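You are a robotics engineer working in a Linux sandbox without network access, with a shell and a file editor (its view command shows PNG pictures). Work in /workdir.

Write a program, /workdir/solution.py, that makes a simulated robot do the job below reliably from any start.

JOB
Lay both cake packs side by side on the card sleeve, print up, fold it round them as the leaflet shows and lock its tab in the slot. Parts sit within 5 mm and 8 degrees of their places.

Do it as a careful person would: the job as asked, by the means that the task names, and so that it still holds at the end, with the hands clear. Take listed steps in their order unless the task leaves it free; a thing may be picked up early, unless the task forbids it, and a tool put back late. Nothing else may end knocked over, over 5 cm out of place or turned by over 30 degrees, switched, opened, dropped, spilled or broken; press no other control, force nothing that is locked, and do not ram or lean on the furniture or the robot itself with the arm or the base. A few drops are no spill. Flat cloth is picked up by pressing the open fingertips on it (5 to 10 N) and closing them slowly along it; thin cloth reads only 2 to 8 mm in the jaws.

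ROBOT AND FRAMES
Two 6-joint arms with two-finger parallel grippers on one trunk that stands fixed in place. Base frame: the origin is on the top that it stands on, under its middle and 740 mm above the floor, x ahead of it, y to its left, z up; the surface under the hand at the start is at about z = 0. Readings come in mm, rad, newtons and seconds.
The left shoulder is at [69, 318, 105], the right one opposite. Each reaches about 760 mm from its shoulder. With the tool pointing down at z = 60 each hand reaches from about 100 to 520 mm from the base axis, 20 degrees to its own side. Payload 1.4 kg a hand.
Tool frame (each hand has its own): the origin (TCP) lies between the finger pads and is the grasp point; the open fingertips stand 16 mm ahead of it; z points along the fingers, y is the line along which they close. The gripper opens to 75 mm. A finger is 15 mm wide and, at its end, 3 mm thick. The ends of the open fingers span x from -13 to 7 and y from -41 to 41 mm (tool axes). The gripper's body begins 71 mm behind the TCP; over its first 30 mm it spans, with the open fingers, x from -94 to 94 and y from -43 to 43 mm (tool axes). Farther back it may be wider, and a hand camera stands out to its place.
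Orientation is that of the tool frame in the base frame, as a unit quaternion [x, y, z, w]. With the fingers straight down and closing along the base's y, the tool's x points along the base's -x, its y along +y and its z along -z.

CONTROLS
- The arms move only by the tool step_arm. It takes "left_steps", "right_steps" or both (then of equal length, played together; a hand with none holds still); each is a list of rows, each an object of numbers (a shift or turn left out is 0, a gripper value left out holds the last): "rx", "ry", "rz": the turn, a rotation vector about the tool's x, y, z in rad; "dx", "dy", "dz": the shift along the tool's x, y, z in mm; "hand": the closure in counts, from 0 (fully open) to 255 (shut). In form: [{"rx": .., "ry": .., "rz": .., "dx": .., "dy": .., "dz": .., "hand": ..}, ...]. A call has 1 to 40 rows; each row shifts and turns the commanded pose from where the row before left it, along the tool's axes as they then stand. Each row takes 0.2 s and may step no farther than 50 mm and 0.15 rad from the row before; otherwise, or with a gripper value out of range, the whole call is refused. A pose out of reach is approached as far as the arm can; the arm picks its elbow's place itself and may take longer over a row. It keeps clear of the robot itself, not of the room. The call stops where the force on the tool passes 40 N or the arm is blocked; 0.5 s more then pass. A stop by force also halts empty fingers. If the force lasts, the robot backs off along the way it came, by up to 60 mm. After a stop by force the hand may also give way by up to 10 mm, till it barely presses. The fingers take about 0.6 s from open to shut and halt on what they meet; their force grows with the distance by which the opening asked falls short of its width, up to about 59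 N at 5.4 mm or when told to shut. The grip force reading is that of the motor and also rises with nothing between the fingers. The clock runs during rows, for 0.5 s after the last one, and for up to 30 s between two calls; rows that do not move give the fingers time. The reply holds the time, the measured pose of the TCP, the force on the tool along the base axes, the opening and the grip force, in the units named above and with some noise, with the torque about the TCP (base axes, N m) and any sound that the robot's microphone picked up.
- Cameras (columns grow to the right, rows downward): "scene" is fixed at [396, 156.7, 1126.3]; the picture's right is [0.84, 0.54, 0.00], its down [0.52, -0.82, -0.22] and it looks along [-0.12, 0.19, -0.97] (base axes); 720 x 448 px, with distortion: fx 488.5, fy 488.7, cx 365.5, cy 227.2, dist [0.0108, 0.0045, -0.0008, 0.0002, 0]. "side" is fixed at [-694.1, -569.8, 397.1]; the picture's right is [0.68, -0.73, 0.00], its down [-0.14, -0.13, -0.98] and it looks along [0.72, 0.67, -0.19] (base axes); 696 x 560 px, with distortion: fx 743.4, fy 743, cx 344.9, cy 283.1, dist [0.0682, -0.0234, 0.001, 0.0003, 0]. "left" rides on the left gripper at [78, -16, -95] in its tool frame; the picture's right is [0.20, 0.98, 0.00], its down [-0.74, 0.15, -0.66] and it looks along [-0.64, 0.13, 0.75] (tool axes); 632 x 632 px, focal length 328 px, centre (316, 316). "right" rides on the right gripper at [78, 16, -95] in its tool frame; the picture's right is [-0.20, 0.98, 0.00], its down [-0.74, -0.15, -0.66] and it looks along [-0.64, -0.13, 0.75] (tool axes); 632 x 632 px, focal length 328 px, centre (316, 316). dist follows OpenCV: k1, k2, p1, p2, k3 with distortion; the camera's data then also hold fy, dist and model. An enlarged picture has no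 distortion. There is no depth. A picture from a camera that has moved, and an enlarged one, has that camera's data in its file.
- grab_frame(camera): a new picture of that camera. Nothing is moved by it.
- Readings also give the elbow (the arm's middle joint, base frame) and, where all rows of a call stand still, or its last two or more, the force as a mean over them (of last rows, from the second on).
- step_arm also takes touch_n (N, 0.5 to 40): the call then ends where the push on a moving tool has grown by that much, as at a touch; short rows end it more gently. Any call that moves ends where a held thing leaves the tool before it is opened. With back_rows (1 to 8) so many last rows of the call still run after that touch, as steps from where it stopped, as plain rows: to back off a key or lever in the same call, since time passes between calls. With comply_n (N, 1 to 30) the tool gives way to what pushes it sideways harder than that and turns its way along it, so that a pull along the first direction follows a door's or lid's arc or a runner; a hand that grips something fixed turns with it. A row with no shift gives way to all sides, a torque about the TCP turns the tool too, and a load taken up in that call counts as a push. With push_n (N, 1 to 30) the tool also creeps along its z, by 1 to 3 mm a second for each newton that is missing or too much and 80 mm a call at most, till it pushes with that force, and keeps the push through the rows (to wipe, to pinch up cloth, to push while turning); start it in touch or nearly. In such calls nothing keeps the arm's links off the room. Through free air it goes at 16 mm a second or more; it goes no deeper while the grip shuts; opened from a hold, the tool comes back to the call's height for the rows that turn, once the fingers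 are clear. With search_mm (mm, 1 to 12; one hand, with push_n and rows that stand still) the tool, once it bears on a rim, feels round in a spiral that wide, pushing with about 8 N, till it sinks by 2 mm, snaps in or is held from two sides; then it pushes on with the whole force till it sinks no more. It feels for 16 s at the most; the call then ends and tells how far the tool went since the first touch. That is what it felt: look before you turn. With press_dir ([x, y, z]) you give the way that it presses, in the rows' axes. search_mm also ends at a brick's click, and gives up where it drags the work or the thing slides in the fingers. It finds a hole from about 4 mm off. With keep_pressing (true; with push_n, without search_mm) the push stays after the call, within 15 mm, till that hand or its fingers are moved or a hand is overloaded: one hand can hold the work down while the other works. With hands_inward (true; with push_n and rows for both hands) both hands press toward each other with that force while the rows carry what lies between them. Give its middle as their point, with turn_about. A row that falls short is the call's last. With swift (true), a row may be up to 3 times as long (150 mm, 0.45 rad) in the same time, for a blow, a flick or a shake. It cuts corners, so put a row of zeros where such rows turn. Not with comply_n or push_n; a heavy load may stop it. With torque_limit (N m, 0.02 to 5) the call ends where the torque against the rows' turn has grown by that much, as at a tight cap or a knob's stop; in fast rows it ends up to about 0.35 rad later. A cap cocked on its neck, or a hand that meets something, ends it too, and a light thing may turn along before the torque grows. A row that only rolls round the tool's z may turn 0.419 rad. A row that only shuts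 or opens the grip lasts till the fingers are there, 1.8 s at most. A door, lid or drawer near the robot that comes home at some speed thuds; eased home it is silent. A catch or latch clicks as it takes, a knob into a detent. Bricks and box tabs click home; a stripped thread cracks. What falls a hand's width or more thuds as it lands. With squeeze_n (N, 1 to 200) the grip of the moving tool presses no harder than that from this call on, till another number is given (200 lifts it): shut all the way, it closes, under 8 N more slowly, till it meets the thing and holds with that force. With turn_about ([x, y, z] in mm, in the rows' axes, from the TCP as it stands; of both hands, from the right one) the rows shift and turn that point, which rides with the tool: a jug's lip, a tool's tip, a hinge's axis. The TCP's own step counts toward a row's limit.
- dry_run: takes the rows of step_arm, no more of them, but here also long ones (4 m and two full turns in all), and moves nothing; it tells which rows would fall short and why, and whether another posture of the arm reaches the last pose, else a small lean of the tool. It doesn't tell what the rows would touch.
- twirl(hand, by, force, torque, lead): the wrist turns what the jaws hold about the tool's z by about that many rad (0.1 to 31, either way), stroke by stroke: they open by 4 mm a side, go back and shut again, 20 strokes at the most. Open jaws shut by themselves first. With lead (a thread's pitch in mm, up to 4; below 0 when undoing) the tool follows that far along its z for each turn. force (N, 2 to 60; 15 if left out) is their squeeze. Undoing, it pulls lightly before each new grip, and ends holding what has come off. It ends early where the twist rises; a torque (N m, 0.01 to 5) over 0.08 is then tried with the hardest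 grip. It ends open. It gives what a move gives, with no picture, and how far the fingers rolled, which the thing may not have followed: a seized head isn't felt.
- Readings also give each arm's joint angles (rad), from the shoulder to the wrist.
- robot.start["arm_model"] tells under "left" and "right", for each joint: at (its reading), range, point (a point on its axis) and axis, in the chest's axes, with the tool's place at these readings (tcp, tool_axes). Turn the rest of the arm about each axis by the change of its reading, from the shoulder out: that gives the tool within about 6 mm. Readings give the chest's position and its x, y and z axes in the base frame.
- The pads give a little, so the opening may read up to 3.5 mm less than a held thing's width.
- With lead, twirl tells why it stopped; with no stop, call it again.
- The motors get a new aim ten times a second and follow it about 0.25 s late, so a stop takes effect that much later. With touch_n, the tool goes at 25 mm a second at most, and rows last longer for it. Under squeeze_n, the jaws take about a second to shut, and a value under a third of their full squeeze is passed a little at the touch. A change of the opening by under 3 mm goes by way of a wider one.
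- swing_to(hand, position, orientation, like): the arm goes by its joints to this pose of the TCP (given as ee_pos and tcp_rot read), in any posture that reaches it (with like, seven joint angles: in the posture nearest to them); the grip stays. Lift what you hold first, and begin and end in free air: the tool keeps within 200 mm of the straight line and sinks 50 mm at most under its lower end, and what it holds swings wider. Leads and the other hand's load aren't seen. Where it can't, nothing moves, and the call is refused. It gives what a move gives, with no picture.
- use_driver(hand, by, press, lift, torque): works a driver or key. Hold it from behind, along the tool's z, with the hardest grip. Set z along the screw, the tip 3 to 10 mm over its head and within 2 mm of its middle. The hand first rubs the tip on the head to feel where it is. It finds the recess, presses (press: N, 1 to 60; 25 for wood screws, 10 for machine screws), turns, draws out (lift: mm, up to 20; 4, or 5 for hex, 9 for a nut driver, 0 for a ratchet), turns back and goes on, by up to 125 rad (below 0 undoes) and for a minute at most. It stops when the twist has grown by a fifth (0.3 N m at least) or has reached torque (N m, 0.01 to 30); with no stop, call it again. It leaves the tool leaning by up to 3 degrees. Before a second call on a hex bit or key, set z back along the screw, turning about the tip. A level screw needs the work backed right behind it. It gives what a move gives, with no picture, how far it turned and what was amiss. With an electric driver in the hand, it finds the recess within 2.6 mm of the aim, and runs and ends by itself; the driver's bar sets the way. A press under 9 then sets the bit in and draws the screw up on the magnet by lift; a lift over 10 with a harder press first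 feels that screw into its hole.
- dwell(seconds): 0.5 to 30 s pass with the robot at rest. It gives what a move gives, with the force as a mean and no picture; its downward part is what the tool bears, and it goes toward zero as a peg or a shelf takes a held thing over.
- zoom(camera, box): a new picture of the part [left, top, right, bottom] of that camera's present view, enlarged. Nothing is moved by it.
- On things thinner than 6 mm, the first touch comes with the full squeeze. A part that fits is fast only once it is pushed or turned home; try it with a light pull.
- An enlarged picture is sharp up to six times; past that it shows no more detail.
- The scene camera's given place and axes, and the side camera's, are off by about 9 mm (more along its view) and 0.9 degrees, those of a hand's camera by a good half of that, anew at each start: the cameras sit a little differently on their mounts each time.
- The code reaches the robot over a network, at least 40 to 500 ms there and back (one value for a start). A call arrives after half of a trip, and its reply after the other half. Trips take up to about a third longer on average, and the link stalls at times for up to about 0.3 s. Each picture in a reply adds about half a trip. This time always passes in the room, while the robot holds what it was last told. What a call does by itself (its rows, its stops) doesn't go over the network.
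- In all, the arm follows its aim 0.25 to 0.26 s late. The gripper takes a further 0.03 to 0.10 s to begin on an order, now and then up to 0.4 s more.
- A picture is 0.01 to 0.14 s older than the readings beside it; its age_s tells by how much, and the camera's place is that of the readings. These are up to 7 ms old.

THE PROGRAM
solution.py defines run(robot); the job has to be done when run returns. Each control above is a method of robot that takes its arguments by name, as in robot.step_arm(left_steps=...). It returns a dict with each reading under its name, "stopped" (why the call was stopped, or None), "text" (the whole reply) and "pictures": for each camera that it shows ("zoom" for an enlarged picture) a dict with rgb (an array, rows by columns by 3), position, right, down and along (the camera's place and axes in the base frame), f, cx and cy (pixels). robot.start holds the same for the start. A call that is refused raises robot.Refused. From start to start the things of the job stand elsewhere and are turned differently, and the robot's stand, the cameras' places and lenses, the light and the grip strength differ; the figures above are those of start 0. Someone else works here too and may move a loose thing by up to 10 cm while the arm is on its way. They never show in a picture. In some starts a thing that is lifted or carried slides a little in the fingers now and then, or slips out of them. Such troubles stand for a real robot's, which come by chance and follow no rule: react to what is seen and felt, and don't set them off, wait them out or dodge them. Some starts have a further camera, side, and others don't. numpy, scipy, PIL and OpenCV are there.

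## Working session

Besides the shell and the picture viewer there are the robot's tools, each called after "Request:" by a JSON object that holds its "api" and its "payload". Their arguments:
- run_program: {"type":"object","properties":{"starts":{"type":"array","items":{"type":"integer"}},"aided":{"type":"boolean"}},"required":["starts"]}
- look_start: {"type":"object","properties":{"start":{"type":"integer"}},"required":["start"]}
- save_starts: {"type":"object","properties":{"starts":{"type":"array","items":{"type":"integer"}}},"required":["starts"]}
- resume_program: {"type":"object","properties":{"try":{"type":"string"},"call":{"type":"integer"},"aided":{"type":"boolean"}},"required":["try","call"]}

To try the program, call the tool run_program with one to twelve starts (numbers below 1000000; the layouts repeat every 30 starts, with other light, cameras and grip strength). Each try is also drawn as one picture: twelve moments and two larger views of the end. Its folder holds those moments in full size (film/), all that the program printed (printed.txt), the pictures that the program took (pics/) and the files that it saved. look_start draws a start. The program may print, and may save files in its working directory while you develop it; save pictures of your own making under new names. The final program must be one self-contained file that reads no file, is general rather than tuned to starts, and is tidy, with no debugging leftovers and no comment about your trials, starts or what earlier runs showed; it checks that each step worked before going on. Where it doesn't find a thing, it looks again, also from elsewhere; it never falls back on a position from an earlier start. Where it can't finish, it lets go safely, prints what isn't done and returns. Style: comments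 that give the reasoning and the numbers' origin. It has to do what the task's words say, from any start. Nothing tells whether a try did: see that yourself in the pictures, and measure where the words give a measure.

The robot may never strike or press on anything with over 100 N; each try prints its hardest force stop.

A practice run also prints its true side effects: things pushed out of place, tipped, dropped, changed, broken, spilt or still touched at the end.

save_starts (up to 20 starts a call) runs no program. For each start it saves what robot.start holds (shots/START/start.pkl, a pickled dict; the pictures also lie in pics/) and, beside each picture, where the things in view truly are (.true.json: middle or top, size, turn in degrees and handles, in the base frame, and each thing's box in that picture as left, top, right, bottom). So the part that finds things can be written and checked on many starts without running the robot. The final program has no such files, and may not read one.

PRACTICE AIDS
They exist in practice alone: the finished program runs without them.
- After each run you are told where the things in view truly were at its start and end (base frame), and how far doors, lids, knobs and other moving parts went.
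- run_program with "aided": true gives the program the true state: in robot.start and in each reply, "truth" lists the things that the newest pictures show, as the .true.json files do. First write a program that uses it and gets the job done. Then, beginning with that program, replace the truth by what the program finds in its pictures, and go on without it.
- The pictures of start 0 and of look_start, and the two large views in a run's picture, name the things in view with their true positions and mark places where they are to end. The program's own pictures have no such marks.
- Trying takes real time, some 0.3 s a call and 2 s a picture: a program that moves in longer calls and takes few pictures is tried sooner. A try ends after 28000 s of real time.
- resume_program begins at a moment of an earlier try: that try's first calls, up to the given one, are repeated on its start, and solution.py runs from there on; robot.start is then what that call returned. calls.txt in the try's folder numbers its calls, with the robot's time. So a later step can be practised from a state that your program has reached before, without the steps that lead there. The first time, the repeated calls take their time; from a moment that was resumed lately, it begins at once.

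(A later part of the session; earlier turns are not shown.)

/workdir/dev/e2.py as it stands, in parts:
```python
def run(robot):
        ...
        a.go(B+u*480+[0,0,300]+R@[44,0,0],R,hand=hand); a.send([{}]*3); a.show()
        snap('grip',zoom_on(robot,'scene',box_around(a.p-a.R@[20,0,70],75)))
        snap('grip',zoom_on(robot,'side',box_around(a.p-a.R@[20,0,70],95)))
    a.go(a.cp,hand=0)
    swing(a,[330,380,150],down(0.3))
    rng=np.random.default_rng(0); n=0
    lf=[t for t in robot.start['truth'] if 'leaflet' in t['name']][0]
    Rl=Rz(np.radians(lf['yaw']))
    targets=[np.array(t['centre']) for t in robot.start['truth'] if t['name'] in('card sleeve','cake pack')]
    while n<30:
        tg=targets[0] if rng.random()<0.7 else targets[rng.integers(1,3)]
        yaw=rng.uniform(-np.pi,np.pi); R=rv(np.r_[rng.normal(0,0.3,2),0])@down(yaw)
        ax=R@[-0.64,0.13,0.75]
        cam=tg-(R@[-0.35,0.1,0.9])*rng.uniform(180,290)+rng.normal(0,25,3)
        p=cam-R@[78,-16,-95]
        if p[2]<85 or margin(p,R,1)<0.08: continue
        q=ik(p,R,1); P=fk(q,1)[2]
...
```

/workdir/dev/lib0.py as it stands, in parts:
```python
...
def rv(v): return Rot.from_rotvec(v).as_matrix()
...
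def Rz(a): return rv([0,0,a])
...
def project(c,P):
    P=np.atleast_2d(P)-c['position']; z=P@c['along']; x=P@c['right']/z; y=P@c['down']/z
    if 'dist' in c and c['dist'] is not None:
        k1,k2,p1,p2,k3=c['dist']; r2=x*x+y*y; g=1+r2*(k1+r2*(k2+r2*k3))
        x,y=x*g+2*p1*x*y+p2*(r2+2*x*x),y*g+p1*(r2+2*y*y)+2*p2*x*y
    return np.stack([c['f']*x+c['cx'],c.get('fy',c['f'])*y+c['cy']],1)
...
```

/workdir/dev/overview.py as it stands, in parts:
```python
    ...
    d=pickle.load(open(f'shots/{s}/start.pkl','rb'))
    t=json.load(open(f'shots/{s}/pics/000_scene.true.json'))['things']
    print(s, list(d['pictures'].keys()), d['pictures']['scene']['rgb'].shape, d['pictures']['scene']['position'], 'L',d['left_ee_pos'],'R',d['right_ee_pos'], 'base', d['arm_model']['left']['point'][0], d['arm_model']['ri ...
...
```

View /workdir/view/a.jpg

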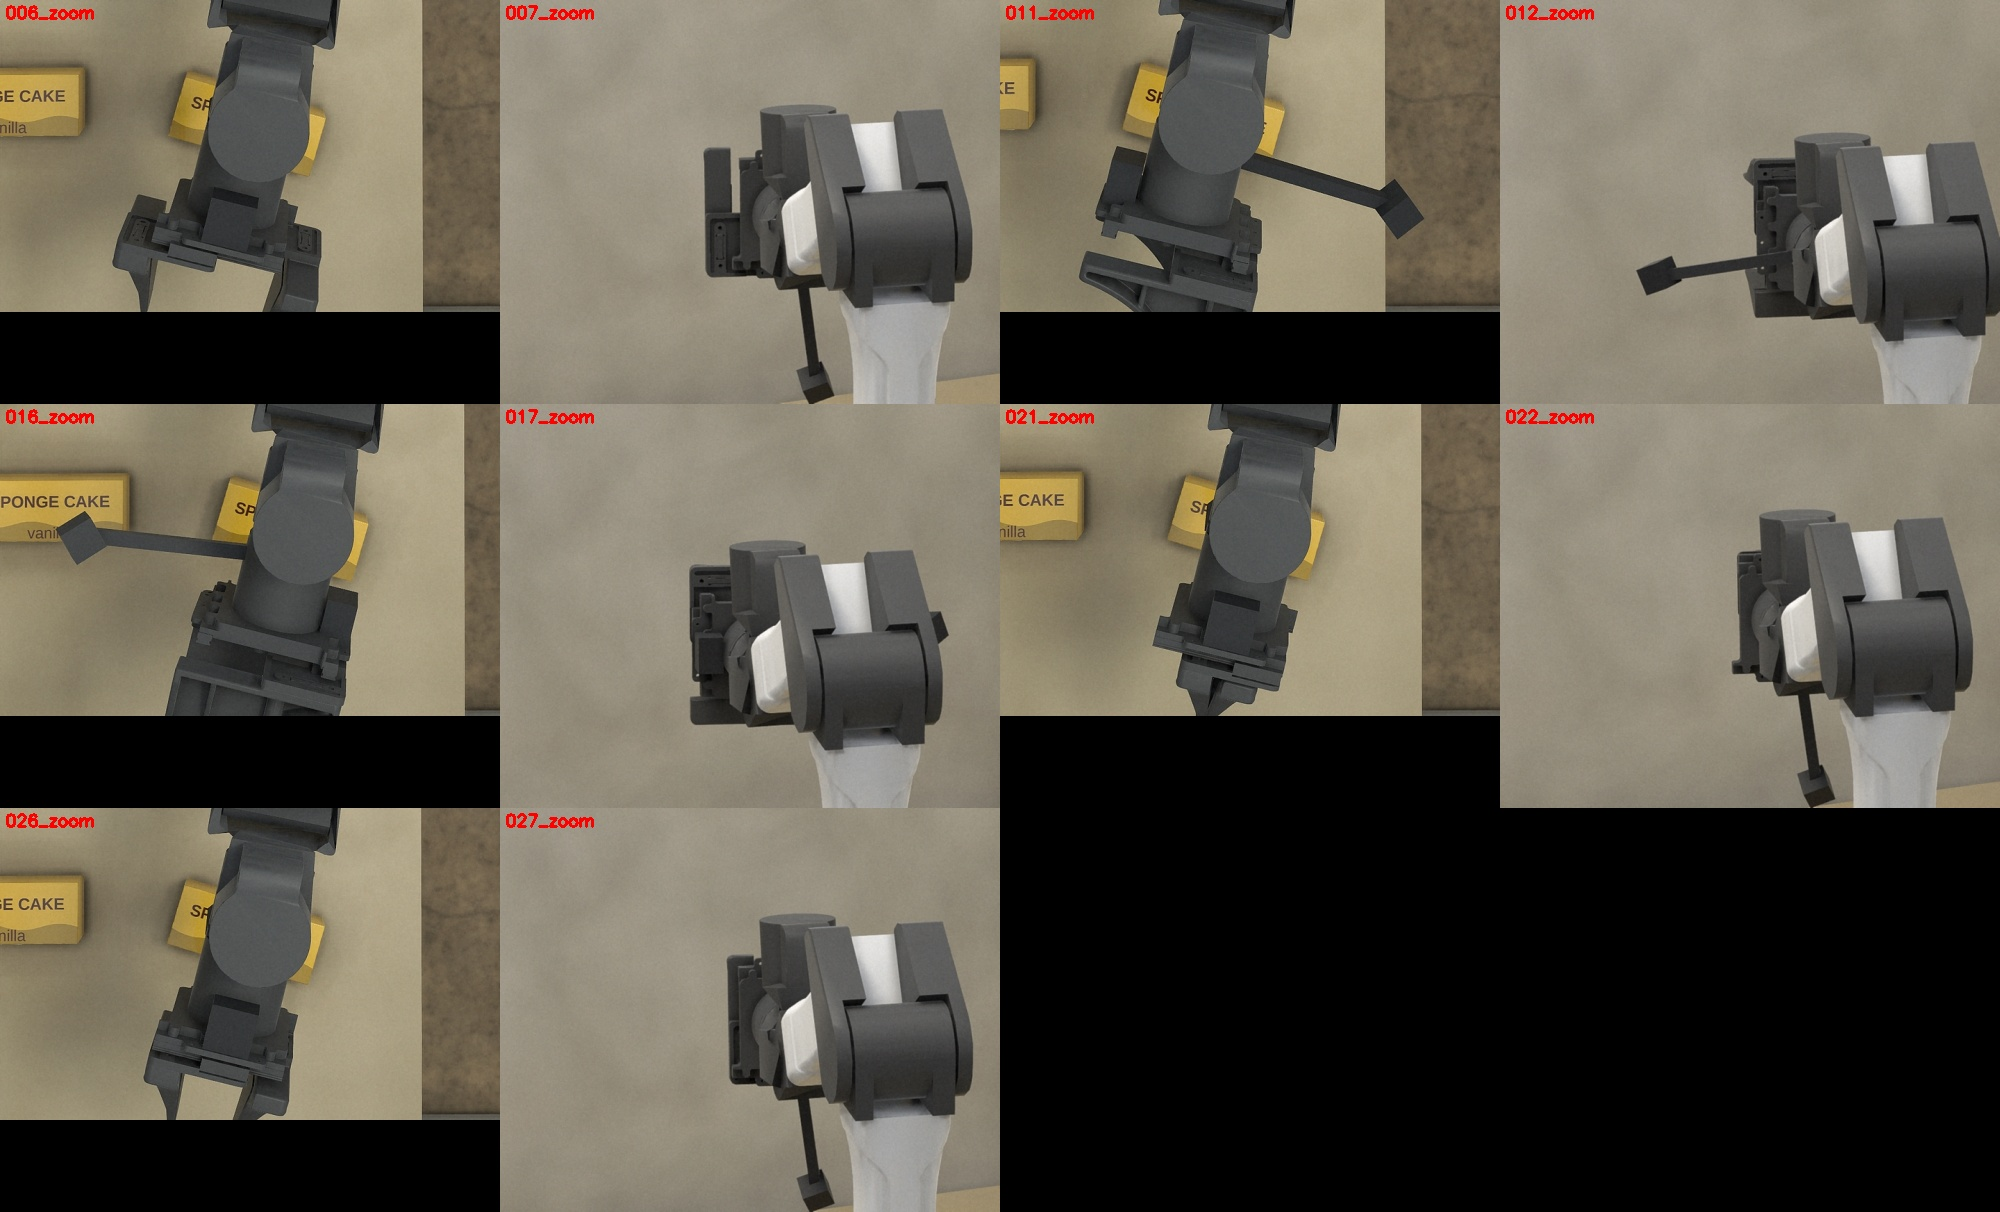

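View /workdir/view/b.jpg

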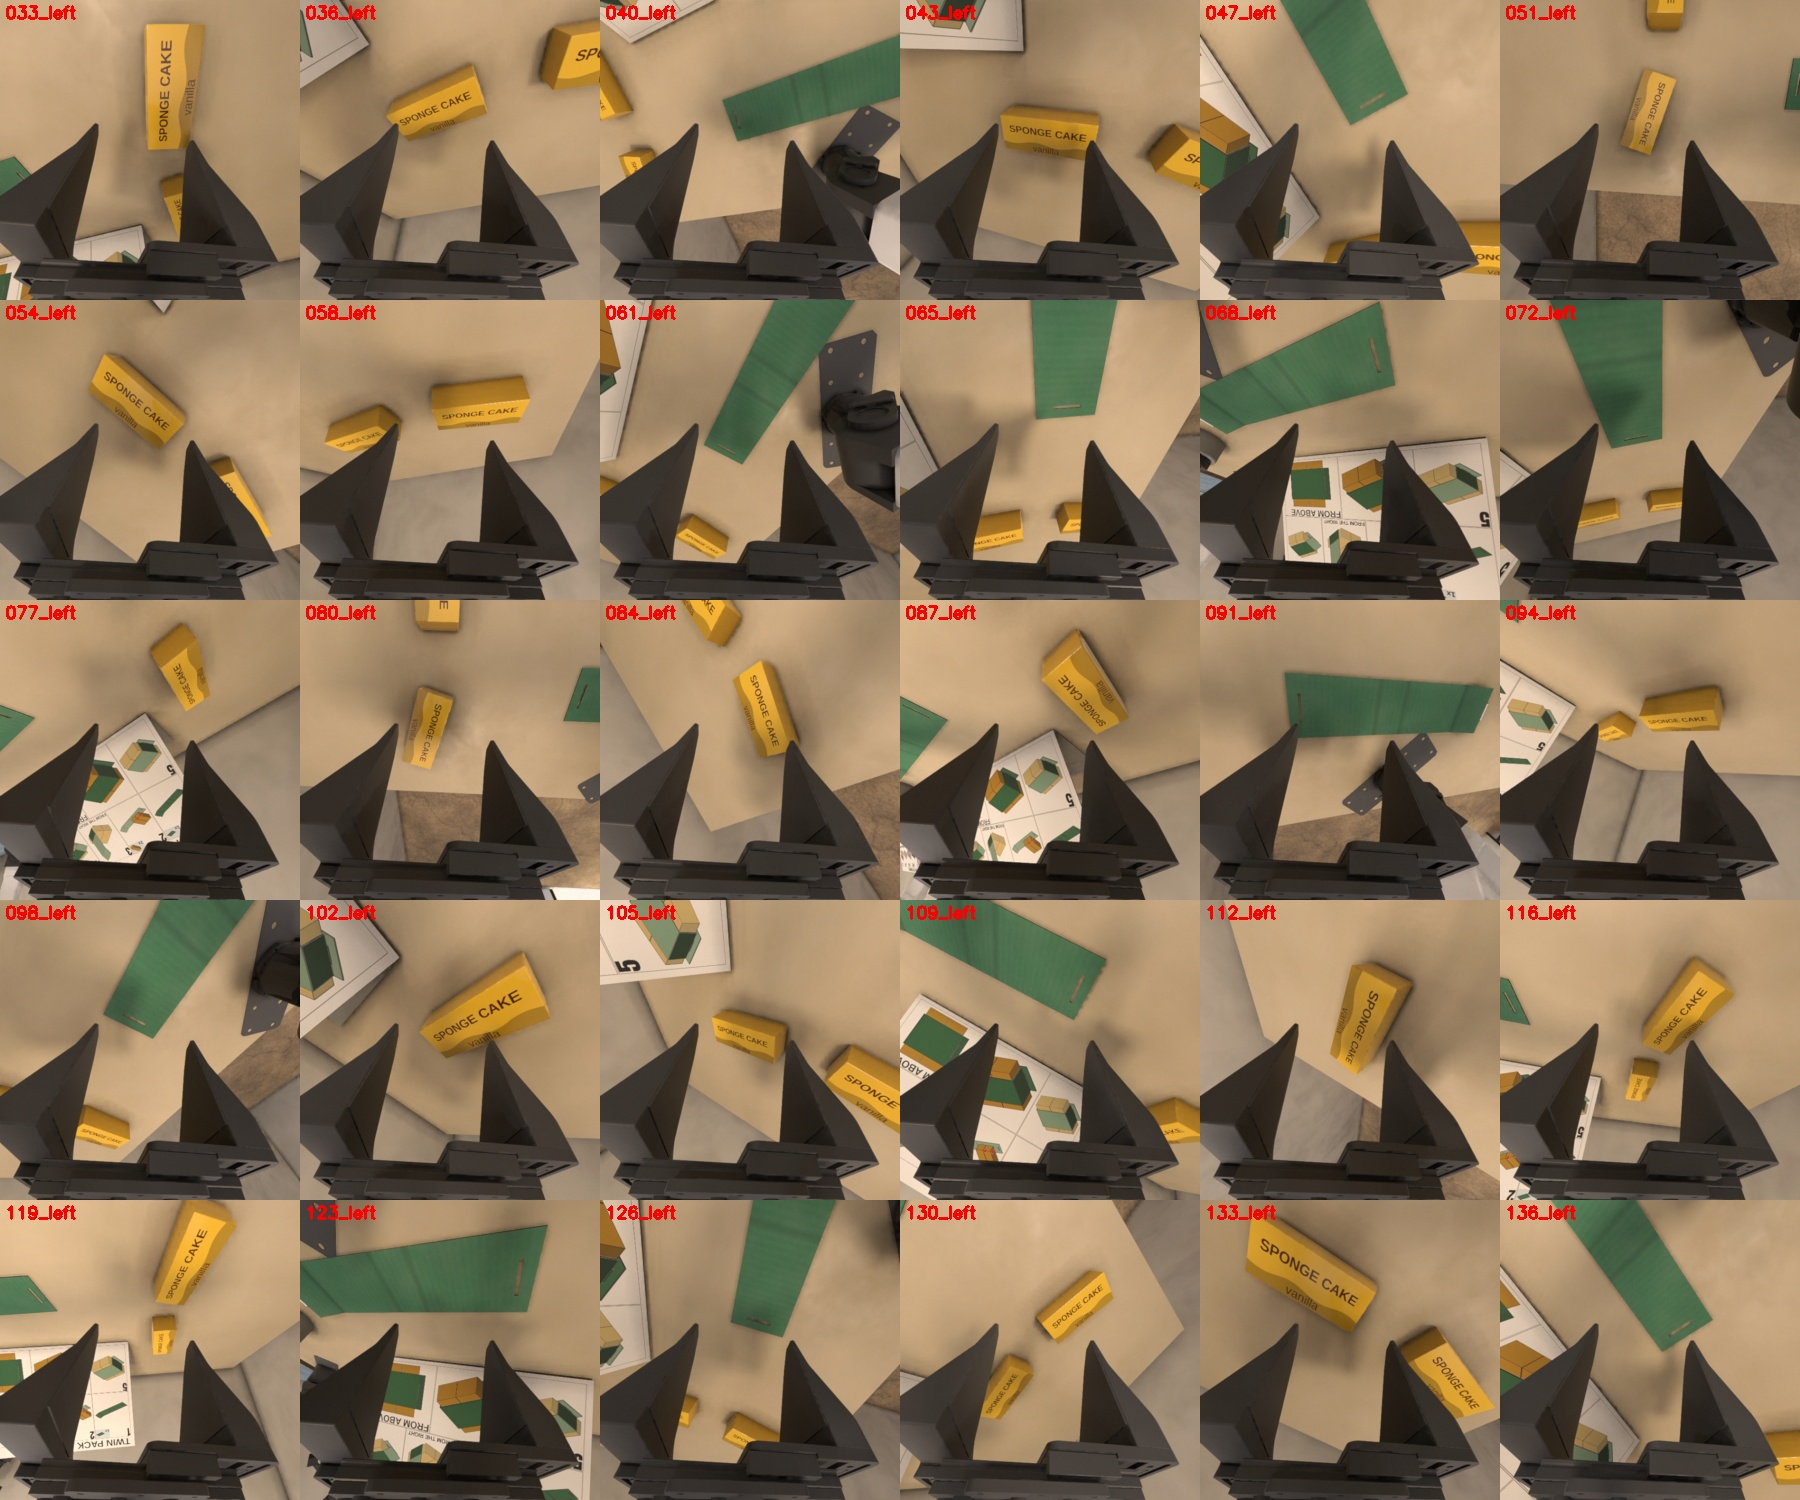

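```bash
cd /workdir; cat > dev/t.py <<'E'
exec(open('dev/lib0.py').read())
import json,collections
acc=collections.defaultdict(list)
for s in range(30):
    t=json.load(open(f'shots/{s}/pics/000_scene.true.json'))['things']
    c=np.array([x for x in t if x['name']=='card sleeve'][0]['centre'])
    for x in t:
        if 'pivot' in x:
            acc[x['name']+' pivot'].append(np.hypot(*(x['pivot']-c)[:2])); acc[x['name']+' c'].append(np.hypot(*(x['centre']-c)[:2]))
            if 'handles' in x: acc['h'].append(np.hypot(*(x['handles'][0]-c)[:2]))
for k,v in acc.items(): print(k,np.mean(v),np.std(v)/len(v)**.5)
log=pickle.load(open('runs/006_start29/log.pkl','rb'))
ims=[]
for i in (12,18,26):
    im=log[i]['pic']['rgb'].astype(np.float32)+4
    u=np.log(im[...,1]/im[...,0]); v=np.log(im[...,1]/im[...,2])
    ims.append(np.hstack([im[...,::-1],np.repeat((128+u*200)[...,None],3,2),np.repeat((v*150)[...,None],3,2)]))
cv2.imwrite('view/a.jpg',np.clip(np.vstack(ims),0,255).astype(np.uint8))
E
python3 dev/t.py
```

```text
card sleeve tab wall pivot 211.03753708648594 0.07054514718360355
card sleeve tab wall c 231.19192460663302 0.07225667937575025
h 243.87850464217212 0.07927352632042234
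card sleeve top panel pivot 104.12629887734467 0.07845561952838143
card sleeve top panel c 157.67073864641873 0.08442148843178303
card sleeve side wall pivot 60.57011827789149 0.07445124955412252
card sleeve side wall c 82.43961816990394 0.06576146790698605
```

View /workdir/view/a.jpg

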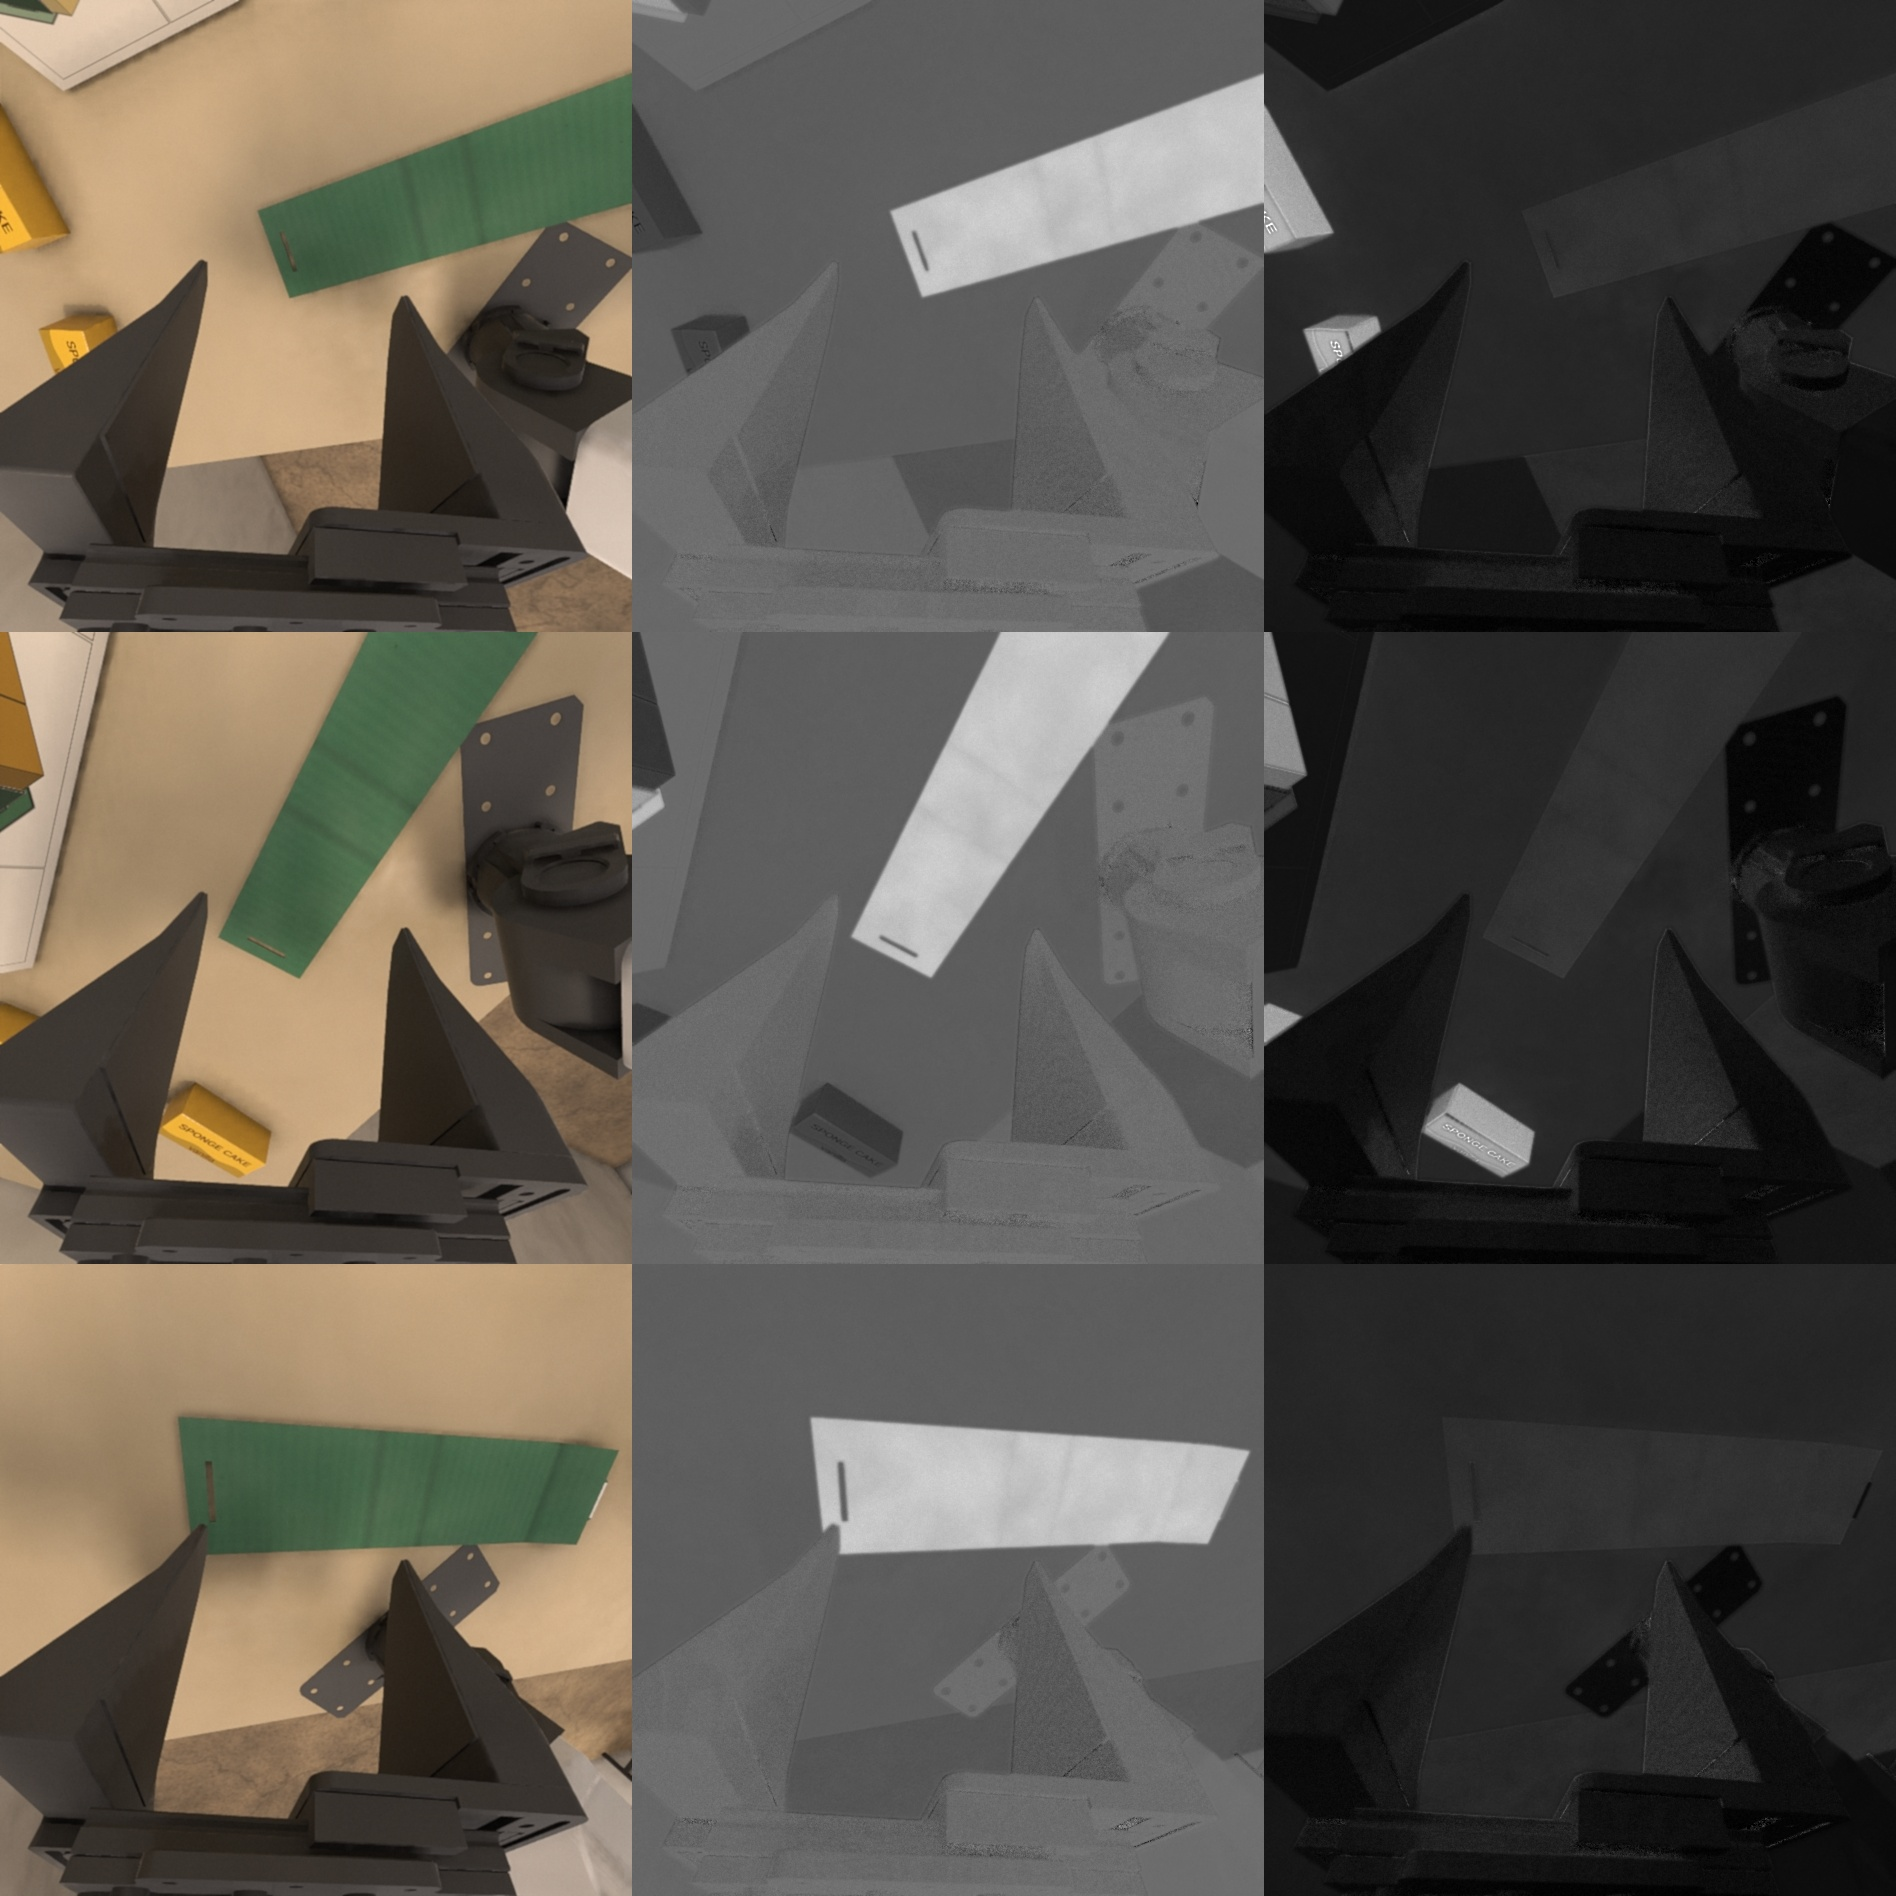

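```bash
cd /workdir; cat > dev/vis0.py <<'E'
from scipy.ndimage import map_coordinates
from scipy.optimize import least_squares
def feats(rgb,ref):
    im=rgb.astype(np.float32); b=cv2.GaussianBlur(im,(0,0),0.7)+4
    u=np.log(b[...,1]/b[...,0])-ref[0]; v=np.log(b[...,1]/b[...,2])-ref[1]
    green=(u>0.38)&(v>-0.15); yellow=(v>0.33)&(u<0.12)
    lum=b.mean(2)
    dark=(lum<0.55*ref[2])&~green&~yellow&(v<0.2)
    return dict(green=(im[...,1]-np.exp(ref[0])*im[...,0],green),yellow=(im[...,1]-np.exp(ref[1])*im[...,2],yellow),dark=dark)
def table_ref(rgb):
    b=rgb[:300].reshape(-1,3).astype(np.float32)+4
    return np.median(np.log(b[:,1]/b[:,0])),np.median(np.log(b[:,1]/b[:,2])),np.median(b.mean(1))
def sleeve_edges(d=(0,0,0,0,0,0)):
    x0=-60.5-d[0];h=40+d[1];x3=211.;L=41+d[2];t=np.radians(20);z=2.
    e=np.array([x3+L*np.cos(t)-np.sin(t),0,1+L*np.sin(t)+np.cos(t)])
    P=lambda x,y,z=z:np.array([x,y,z]); Y=np.array([0,1.,0])
    s0,s1,sh=-48.5+d[3],-44.5+d[4],18.5+d[5]
    return np.array([[P(x0,-h),P(x3,-h)],[P(x3,-h),e-h*Y],[e-h*Y,e-20*Y],[e+20*Y,e+h*Y],[e+h*Y,P(x3,h)],[P(x3,h),P(x0,h)],[P(x0,h),P(x0,-h)]])
BOX=np.array([[i,j,k] for i in(-1,1) for j in(-1,1) for k in(0,1)])
def pack_edges(eye,d=(0,0,0)):
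    "silhouette, ccw seen from the eye"
    hx,hy,hz=60+d[0],25+d[1],40+d[2]
    out=[];ids=[]
    for f,(n,c,quad) in enumerate(FACES):
        vis=n@(eye-c)>0
        if vis:
            for k in range(4): ids.append((quad[k],quad[(k+1)%4]))
    return [e for e in ids if e[::-1] not in ids]
def _faces():
    V=BOX*[60,25,40]; out=[]
    for ax in range(3):
        for hi in(0,1):
            idx=[i for i in range(8) if (BOX[i,ax]==1)==hi]; c=V[idx].mean(0); n=np.eye(3)[ax]*(1 if hi else -1)
            a=np.eye(3)[(ax+1)%3]; b=np.cross(n,a)
            idx.sort(key=lambda i:np.arctan2((V[i]-c)@b,(V[i]-c)@a)); out.append((n,c,idx))
    return out
FACES=_faces()
def place(P,pose): return P@Rz(pose[2]).T+[pose[0],pose[1],0]
def find_edges(cam,F,kind,segs,rng,spacing=6):
    "returns seg index, t, measured pixel, normal"
    lin,mask=F[kind]; H,W=mask.shape; out=[]
    for k,(A,B) in enumerate(segs):
        n=max(3,int(np.linalg.norm(B-A)/2)); t=(np.arange(n)+.5)/n; P=A+t[:,None]*(B-A)
        ok=(P-cam['position'])@cam['along']>30
        if ok.sum()<2: continue
        t,uv=t[ok],project(cam,P[ok])-0.5
        d=uv[-1]-uv[0]; L=np.linalg.norm(d)
        if L<10: continue
        nrm=np.array([-d[1],d[0]])/L; s=(uv-uv[0])@d/L
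        keep=np.unique(np.floor(s/spacing),return_index=True)[1]; keep=keep[(s[keep]>3)&(s[keep]<L-3)]
        r=np.arange(-rng-5,rng+6.)
        for i in keep:
            pts=uv[i]+r[:,None]*nrm; ins=(pts[:,0]>0)&(pts[:,0]<W-1)&(pts[:,1]>0)&(pts[:,1]<H-1)
            if ins.sum()<11: continue
            ij=np.clip(np.round(pts).astype(int),0,[W-1,H-1]); m=mask[ij[:,1],ij[:,0]]; dk=F['dark'][ij[:,1],ij[:,0]]
            c=[j for j in np.nonzero(m[4:-6]&~m[5:-5])[0]+4 if m[j-4:j].all() and not m[j+1:j+6].any() and ins[j-4:j+6].all()]
            if not c: continue
            j=min(c,key=lambda j:abs(r[j]))
            if dk[j+2:j+6].any(): continue
            pr=map_coordinates(lin,pts[j-4:j+6,::-1].T,order=1); a,b=pr[:2].mean(),pr[-2:].mean()
            if a-b<8: continue
            off=r[j-4]+2-0.5+np.clip((pr[2:-2]-b)/(a-b),-.2,1.2).sum()
            out.append((k,t[i],*(uv[i]+0.5+off*nrm),*nrm))
    return np.array(out).reshape(-1,6)
def moved(c,R,p):
    o=dict(c); o['position']=p; o['right'],o['down'],o['along']=R.T; return o
def camR(c):
    R=np.array([c['right'],c['down'],c['along']]).T; U,_,V=np.linalg.svd(R); return U@V
E
cat > dev/cal1.py <<'E'
exec(open('dev/lib0.py').read());exec(open('dev/vis0.py').read())
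import sys
run=sys.argv[1]
log=[l for l in pickle.load(open(f'runs/{run}/log.pkl','rb')) if l['tag']=='cal']
T=log[0]['truth']
objs=[('green',np.r_[t['centre'][:2],np.radians(t['yaw'])]) for t in T if t['name']=='card sleeve']+[('yellow',np.r_[t['centre'][:2],np.radians(t['yaw'])]) for t in T if t['name']=='cake pack']
ref=np.median([table_ref(l['pic']['rgb']) for l in log],0); print(ref)
V=BOX*[60,25,40.]
res=[];ims=[]
for n,l in enumerate(log):
    c0=l['pic'];F=feats(c0['rgb'],ref);R0=camR(c0);p0=c0['position'];x=np.zeros(6)
    cam=lambda x:moved(c0,rv(x[3:])@R0,l['p']+x[:3]+rv(x[3:])@(p0-l['p']))
    for rng in(45,25,12,6,4):
        c=cam(x);obs=[]
        for oi,(kind,pose) in enumerate(objs):
            if kind=='green': ids=None;segs=place(sleeve_edges(),pose)
            else: ids=np.array(pack_edges(Rz(pose[2]).T@(c['position']-[*pose[:2],0])));segs=place(V[ids],pose)
            o=find_edges(c,F,kind,segs,rng); k=o[:,0].astype(int)
            obs.append((oi,ids,o,segs[k,0]+o[:,1:2]*(segs[k,1]-segs[k,0])))
        P=np.vstack([o[3] for o in obs]);O=np.vstack([o[2] for o in obs])
        f=lambda x:np.r_[((project(cam(x),P)-O[:,2:4])*O[:,4:6]).sum(1),x[:3]/10,x[3:]/0.08]
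        s=least_squares(f,x,loss='cauchy',f_scale=rng/5);x=s.x
    sd=np.sqrt(np.diag(np.linalg.inv(s.jac.T@s.jac)))
    print(n,len(P),'rms %.2f'%np.median(np.abs(s.fun)),'dp',x[:3],'dr',np.degrees(x[3:]),'tool',np.degrees(l['R'].T@x[3:]),'sd',sd[:3].max().round(1),np.degrees(sd[3:]).max().round(1),l['q'][[0,1,3,4,5,6]])
    res.append((x,obs))
    im=c0['rgb'][...,::-1].copy()
    for u in O[:,2:4]: cv2.circle(im,tuple(np.round(u-.5).astype(int)),2,(0,0,255),-1)
    for u in project(cam(x),P): cv2.circle(im,tuple(np.round(u-.5).astype(int)),1,(255,0,0),-1)
    ims.append(im)
pickle.dump((log,objs,res),open(f'dev/cal_{run}.pkl','wb'))
cv2.imwrite('view/a.jpg',np.vstack([np.hstack(ims[i*3:i*3+3]) for i in range(2)]))
E
python3 dev/cal1.py 006_start29
```

```text
[ -0.17   0.27 146.83]
0 98 rms 0.29 dp [  5.07  -5.63 -14.62] dr [-5.93  3.99 -0.06] tool [ 5.46 -4.5   1.02] sd 0.9 0.5 [-0.35  0.22  1.71  1.07  1.84 -1.63]
1 118 rms 0.25 dp [-0.69  5.59 -9.38] dr [-6.52  6.23 -0.88] tool [5.59 7.12 0.32] sd 1.5 0.7 [-0.17  0.69  0.86  1.39  1.65 -0.02]
2 179 rms 0.19 dp [  8.16 -16.56  -5.01] dr [-6.9   1.68 -0.9 ] tool [-3.1   6.26 -1.54] sd 0.5 0.2 [-0.64 -0.67  2.17  1.45  1.29  1.18]
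3 94 rms 0.23 dp [ 3.86  4.69 -3.88] dr [-8.98  6.03 -0.4 ] tool [ 4.28  9.74 -2.  ] sd 1.3 0.7 [-0.29  0.72  0.92  1.41  1.36  0.29]
4 147 rms 0.17 dp [ 6.   -2.72 -0.66] dr [-5.66  4.56  1.23] tool [ 5.93  4.28 -0.91] sd 0.3 0.2 [-0.18  0.22  1.78  1.39  1.41 -0.21]
5 50 rms 0.79 dp [117.59  23.77  85.01] dr [-10.52  27.28  -2.57] tool [-27.48  -6.89  -7.69] sd 34.5 7.7 [-1.03  0.46  1.26  1.41  1.11  1.13]
6 94 rms 0.42 dp [ 5.04 -0.88 -4.51] dr [-9.77  6.04 -0.58] tool [-2.06 10.85 -3.21] sd 1.2 0.7 [-0.42  0.52  1.23  1.18  1.31  0.81]
7 111 rms 0.40 dp [  3.23  -8.89 -19.42] dr [-4.38  1.92 -1.87] tool [4.49 2.48 0.32] sd 1.1 0.5 [-0.49 -0.12  1.97  0.75  1.64 -0.31]
8 171 rms 0.20 dp [-0.37 -6.37 -2.89] dr [-5.64  4.73 -0.23] tool [-1.66  7.14 -0.72] sd 0.5 0.1 [-0.15 -0.51  2.15  1.45  1.45  0.96]
9 156 rms 0.19 dp [-2.46  3.91 -2.16] dr [-5.08  5.68  0.99] tool [0.95 7.6  0.61] sd 0.3 0.2 [0.07 0.1  1.89 1.27 1.75 0.68]
10 125 rms 0.12 dp [24.4  -2.8  -3.11] dr [ 0.    9.13 -0.34] tool [ 8.74  1.85 -1.94] sd 2.3 1.5 [-0.04 -0.39  2.16  1.28  1.32 -1.4 ]
11 155 rms 0.18 dp [-5.2  10.75 -6.88] dr [-2.7   7.23  0.16] tool [-1.    7.44  1.78] sd 0.4 0.1 [ 0.41 -0.37  2.25  1.26  1.92  0.93]
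12 94 rms 0.45 dp [ 12.55  -5.93 -15.72] dr [-7.63  2.67 -1.89] tool [ 2.51 -7.48 -2.56] sd 1.5 0.6 [-0.42 -0.12  1.9   0.97  1.19 -1.93]
13 79 rms 0.24 dp [  2.61 -13.98  -5.52] dr [-8.05 -0.71 -0.51] tool [-3.99  6.95 -1.17] sd 1.0 0.4 [-0.74  0.28  1.42  1.31  1.41  1.45]
14 73 rms 0.27 dp [19.62 -3.82 -2.42] dr [-9.96  0.47 -0.63] tool [ 2.27  8.56 -4.61] sd 5.5 1.4 [-1.03  0.46  1.36  1.25  0.98  0.3 ]
15 123 rms 0.77 dp [  6.56 -13.35  -4.91] dr [-0.9   3.53  1.02] tool [ 3.15 -1.29 -1.65] sd 1.0 0.5 [-0.24  0.46  1.22  1.43  1.39 -1.97]
16 140 rms 0.12 dp [ 10.78 -19.87  -1.16] dr [-5.51  2.86  0.87] tool [-5.44  2.7  -1.56] sd 1.2 0.7 [-0.58 -0.41  2.29  1.38  1.37  1.65]
17 81 rms 0.25 dp [ 17.76 -18.49  -3.14] dr [-5.69 -0.96  0.7 ] tool [ 4.42 -2.19 -3.08] sd 1.5 0.3 [-0.99  0.09  1.7   1.22  1.07 -1.15]
18 163 rms 0.17 dp [-0.87 -4.29 -2.69] dr [-5.87  4.7   0.84] tool [-2.06  7.29  0.04] sd 0.3 0.1 [-0.14 -0.14  2.04  1.33  1.64  1.03]
19 93 rms 0.27 dp [ 1.17 -0.56 -6.95] dr [-4.8   4.84 -0.55] tool [ 5.29  4.18 -1.17] sd 1.5 1.1 [-0.2   0.82  0.8   1.38  1.36 -0.3 ]
20 84 rms 0.25 dp [ 4.45 -5.98 -1.49] dr [-6.46  2.76 -0.86] tool [ 4.03  5.13 -2.74] sd 2.5 1.3 [-0.49  0.29  1.56  1.07  1.07  0.09]
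21 132 rms 0.37 dp [22.94  2.62 -5.77] dr [-6.08  4.59 -0.36] tool [ 7.54 -0.46 -0.97] sd 1.7 0.7 [-0.25 -0.07  2.01  1.31  1.26 -0.96]
22 57 rms 0.30 dp [  8.43 -12.88 -21.71] dr [-6.96  1.95 -3.12] tool [-5.45  5.65 -0.56] sd 2.2 1.2 [-0.74 -0.18  2.31  0.24  1.54  1.44]
23 133 rms 0.30 dp [  9.24 -11.87  -9.69] dr [-6.17  1.74  0.27] tool [ 5.59 -2.97 -1.02] sd 0.5 0.2 [-0.63  0.27  1.51  1.27  1.49 -1.39]
24 162 rms 0.49 dp [ 14.69 -17.81  -7.71] dr [-5.64  0.2   0.24] tool [ 2.74 -4.44 -2.16] sd 0.6 0.2 [-0.78  0.09  1.56  1.34  1.24 -1.78]
25 132 rms 0.13 dp [  4.57  -4.31 -10.93] dr [-5.08  3.78 -0.26] tool [ 5.35 -3.27 -0.95] sd 1.2 0.6 [ 0.05 -0.39  2.25  1.23  1.3  -1.11]
26 154 rms 0.20 dp [ 4.21 -5.92 -3.07] dr [-7.16  3.35 -0.27] tool [ 2.6   7.42 -0.85] sd 0.5 0.2 [-0.35 -0.23  2.1   1.24  1.4   0.45]
27 95 rms 0.28 dp [ 8.72  6.3  -6.6 ] dr [-7.35  7.72  1.17] tool [9.05 5.1  2.67] sd 3.1 1.0 [-0.16  0.33  1.36  1.42  2.03 -0.45]
28 117 rms 0.35 dp [-2.42 -4.18 -6.36] dr [-6.97  2.94 -0.5 ] tool [ 0.64  7.5  -0.95] sd 0.5 0.4 [-0.42  0.69  1.04  1.26  1.45  0.68]
29 154 rms 0.18 dp [ 3.08  0.9  -0.55] dr [-6.44  3.89  1.16] tool [7.01 2.96 0.02] sd 0.9 0.5 [-0.07  0.13  1.87  1.41  1.44 -0.21]
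```

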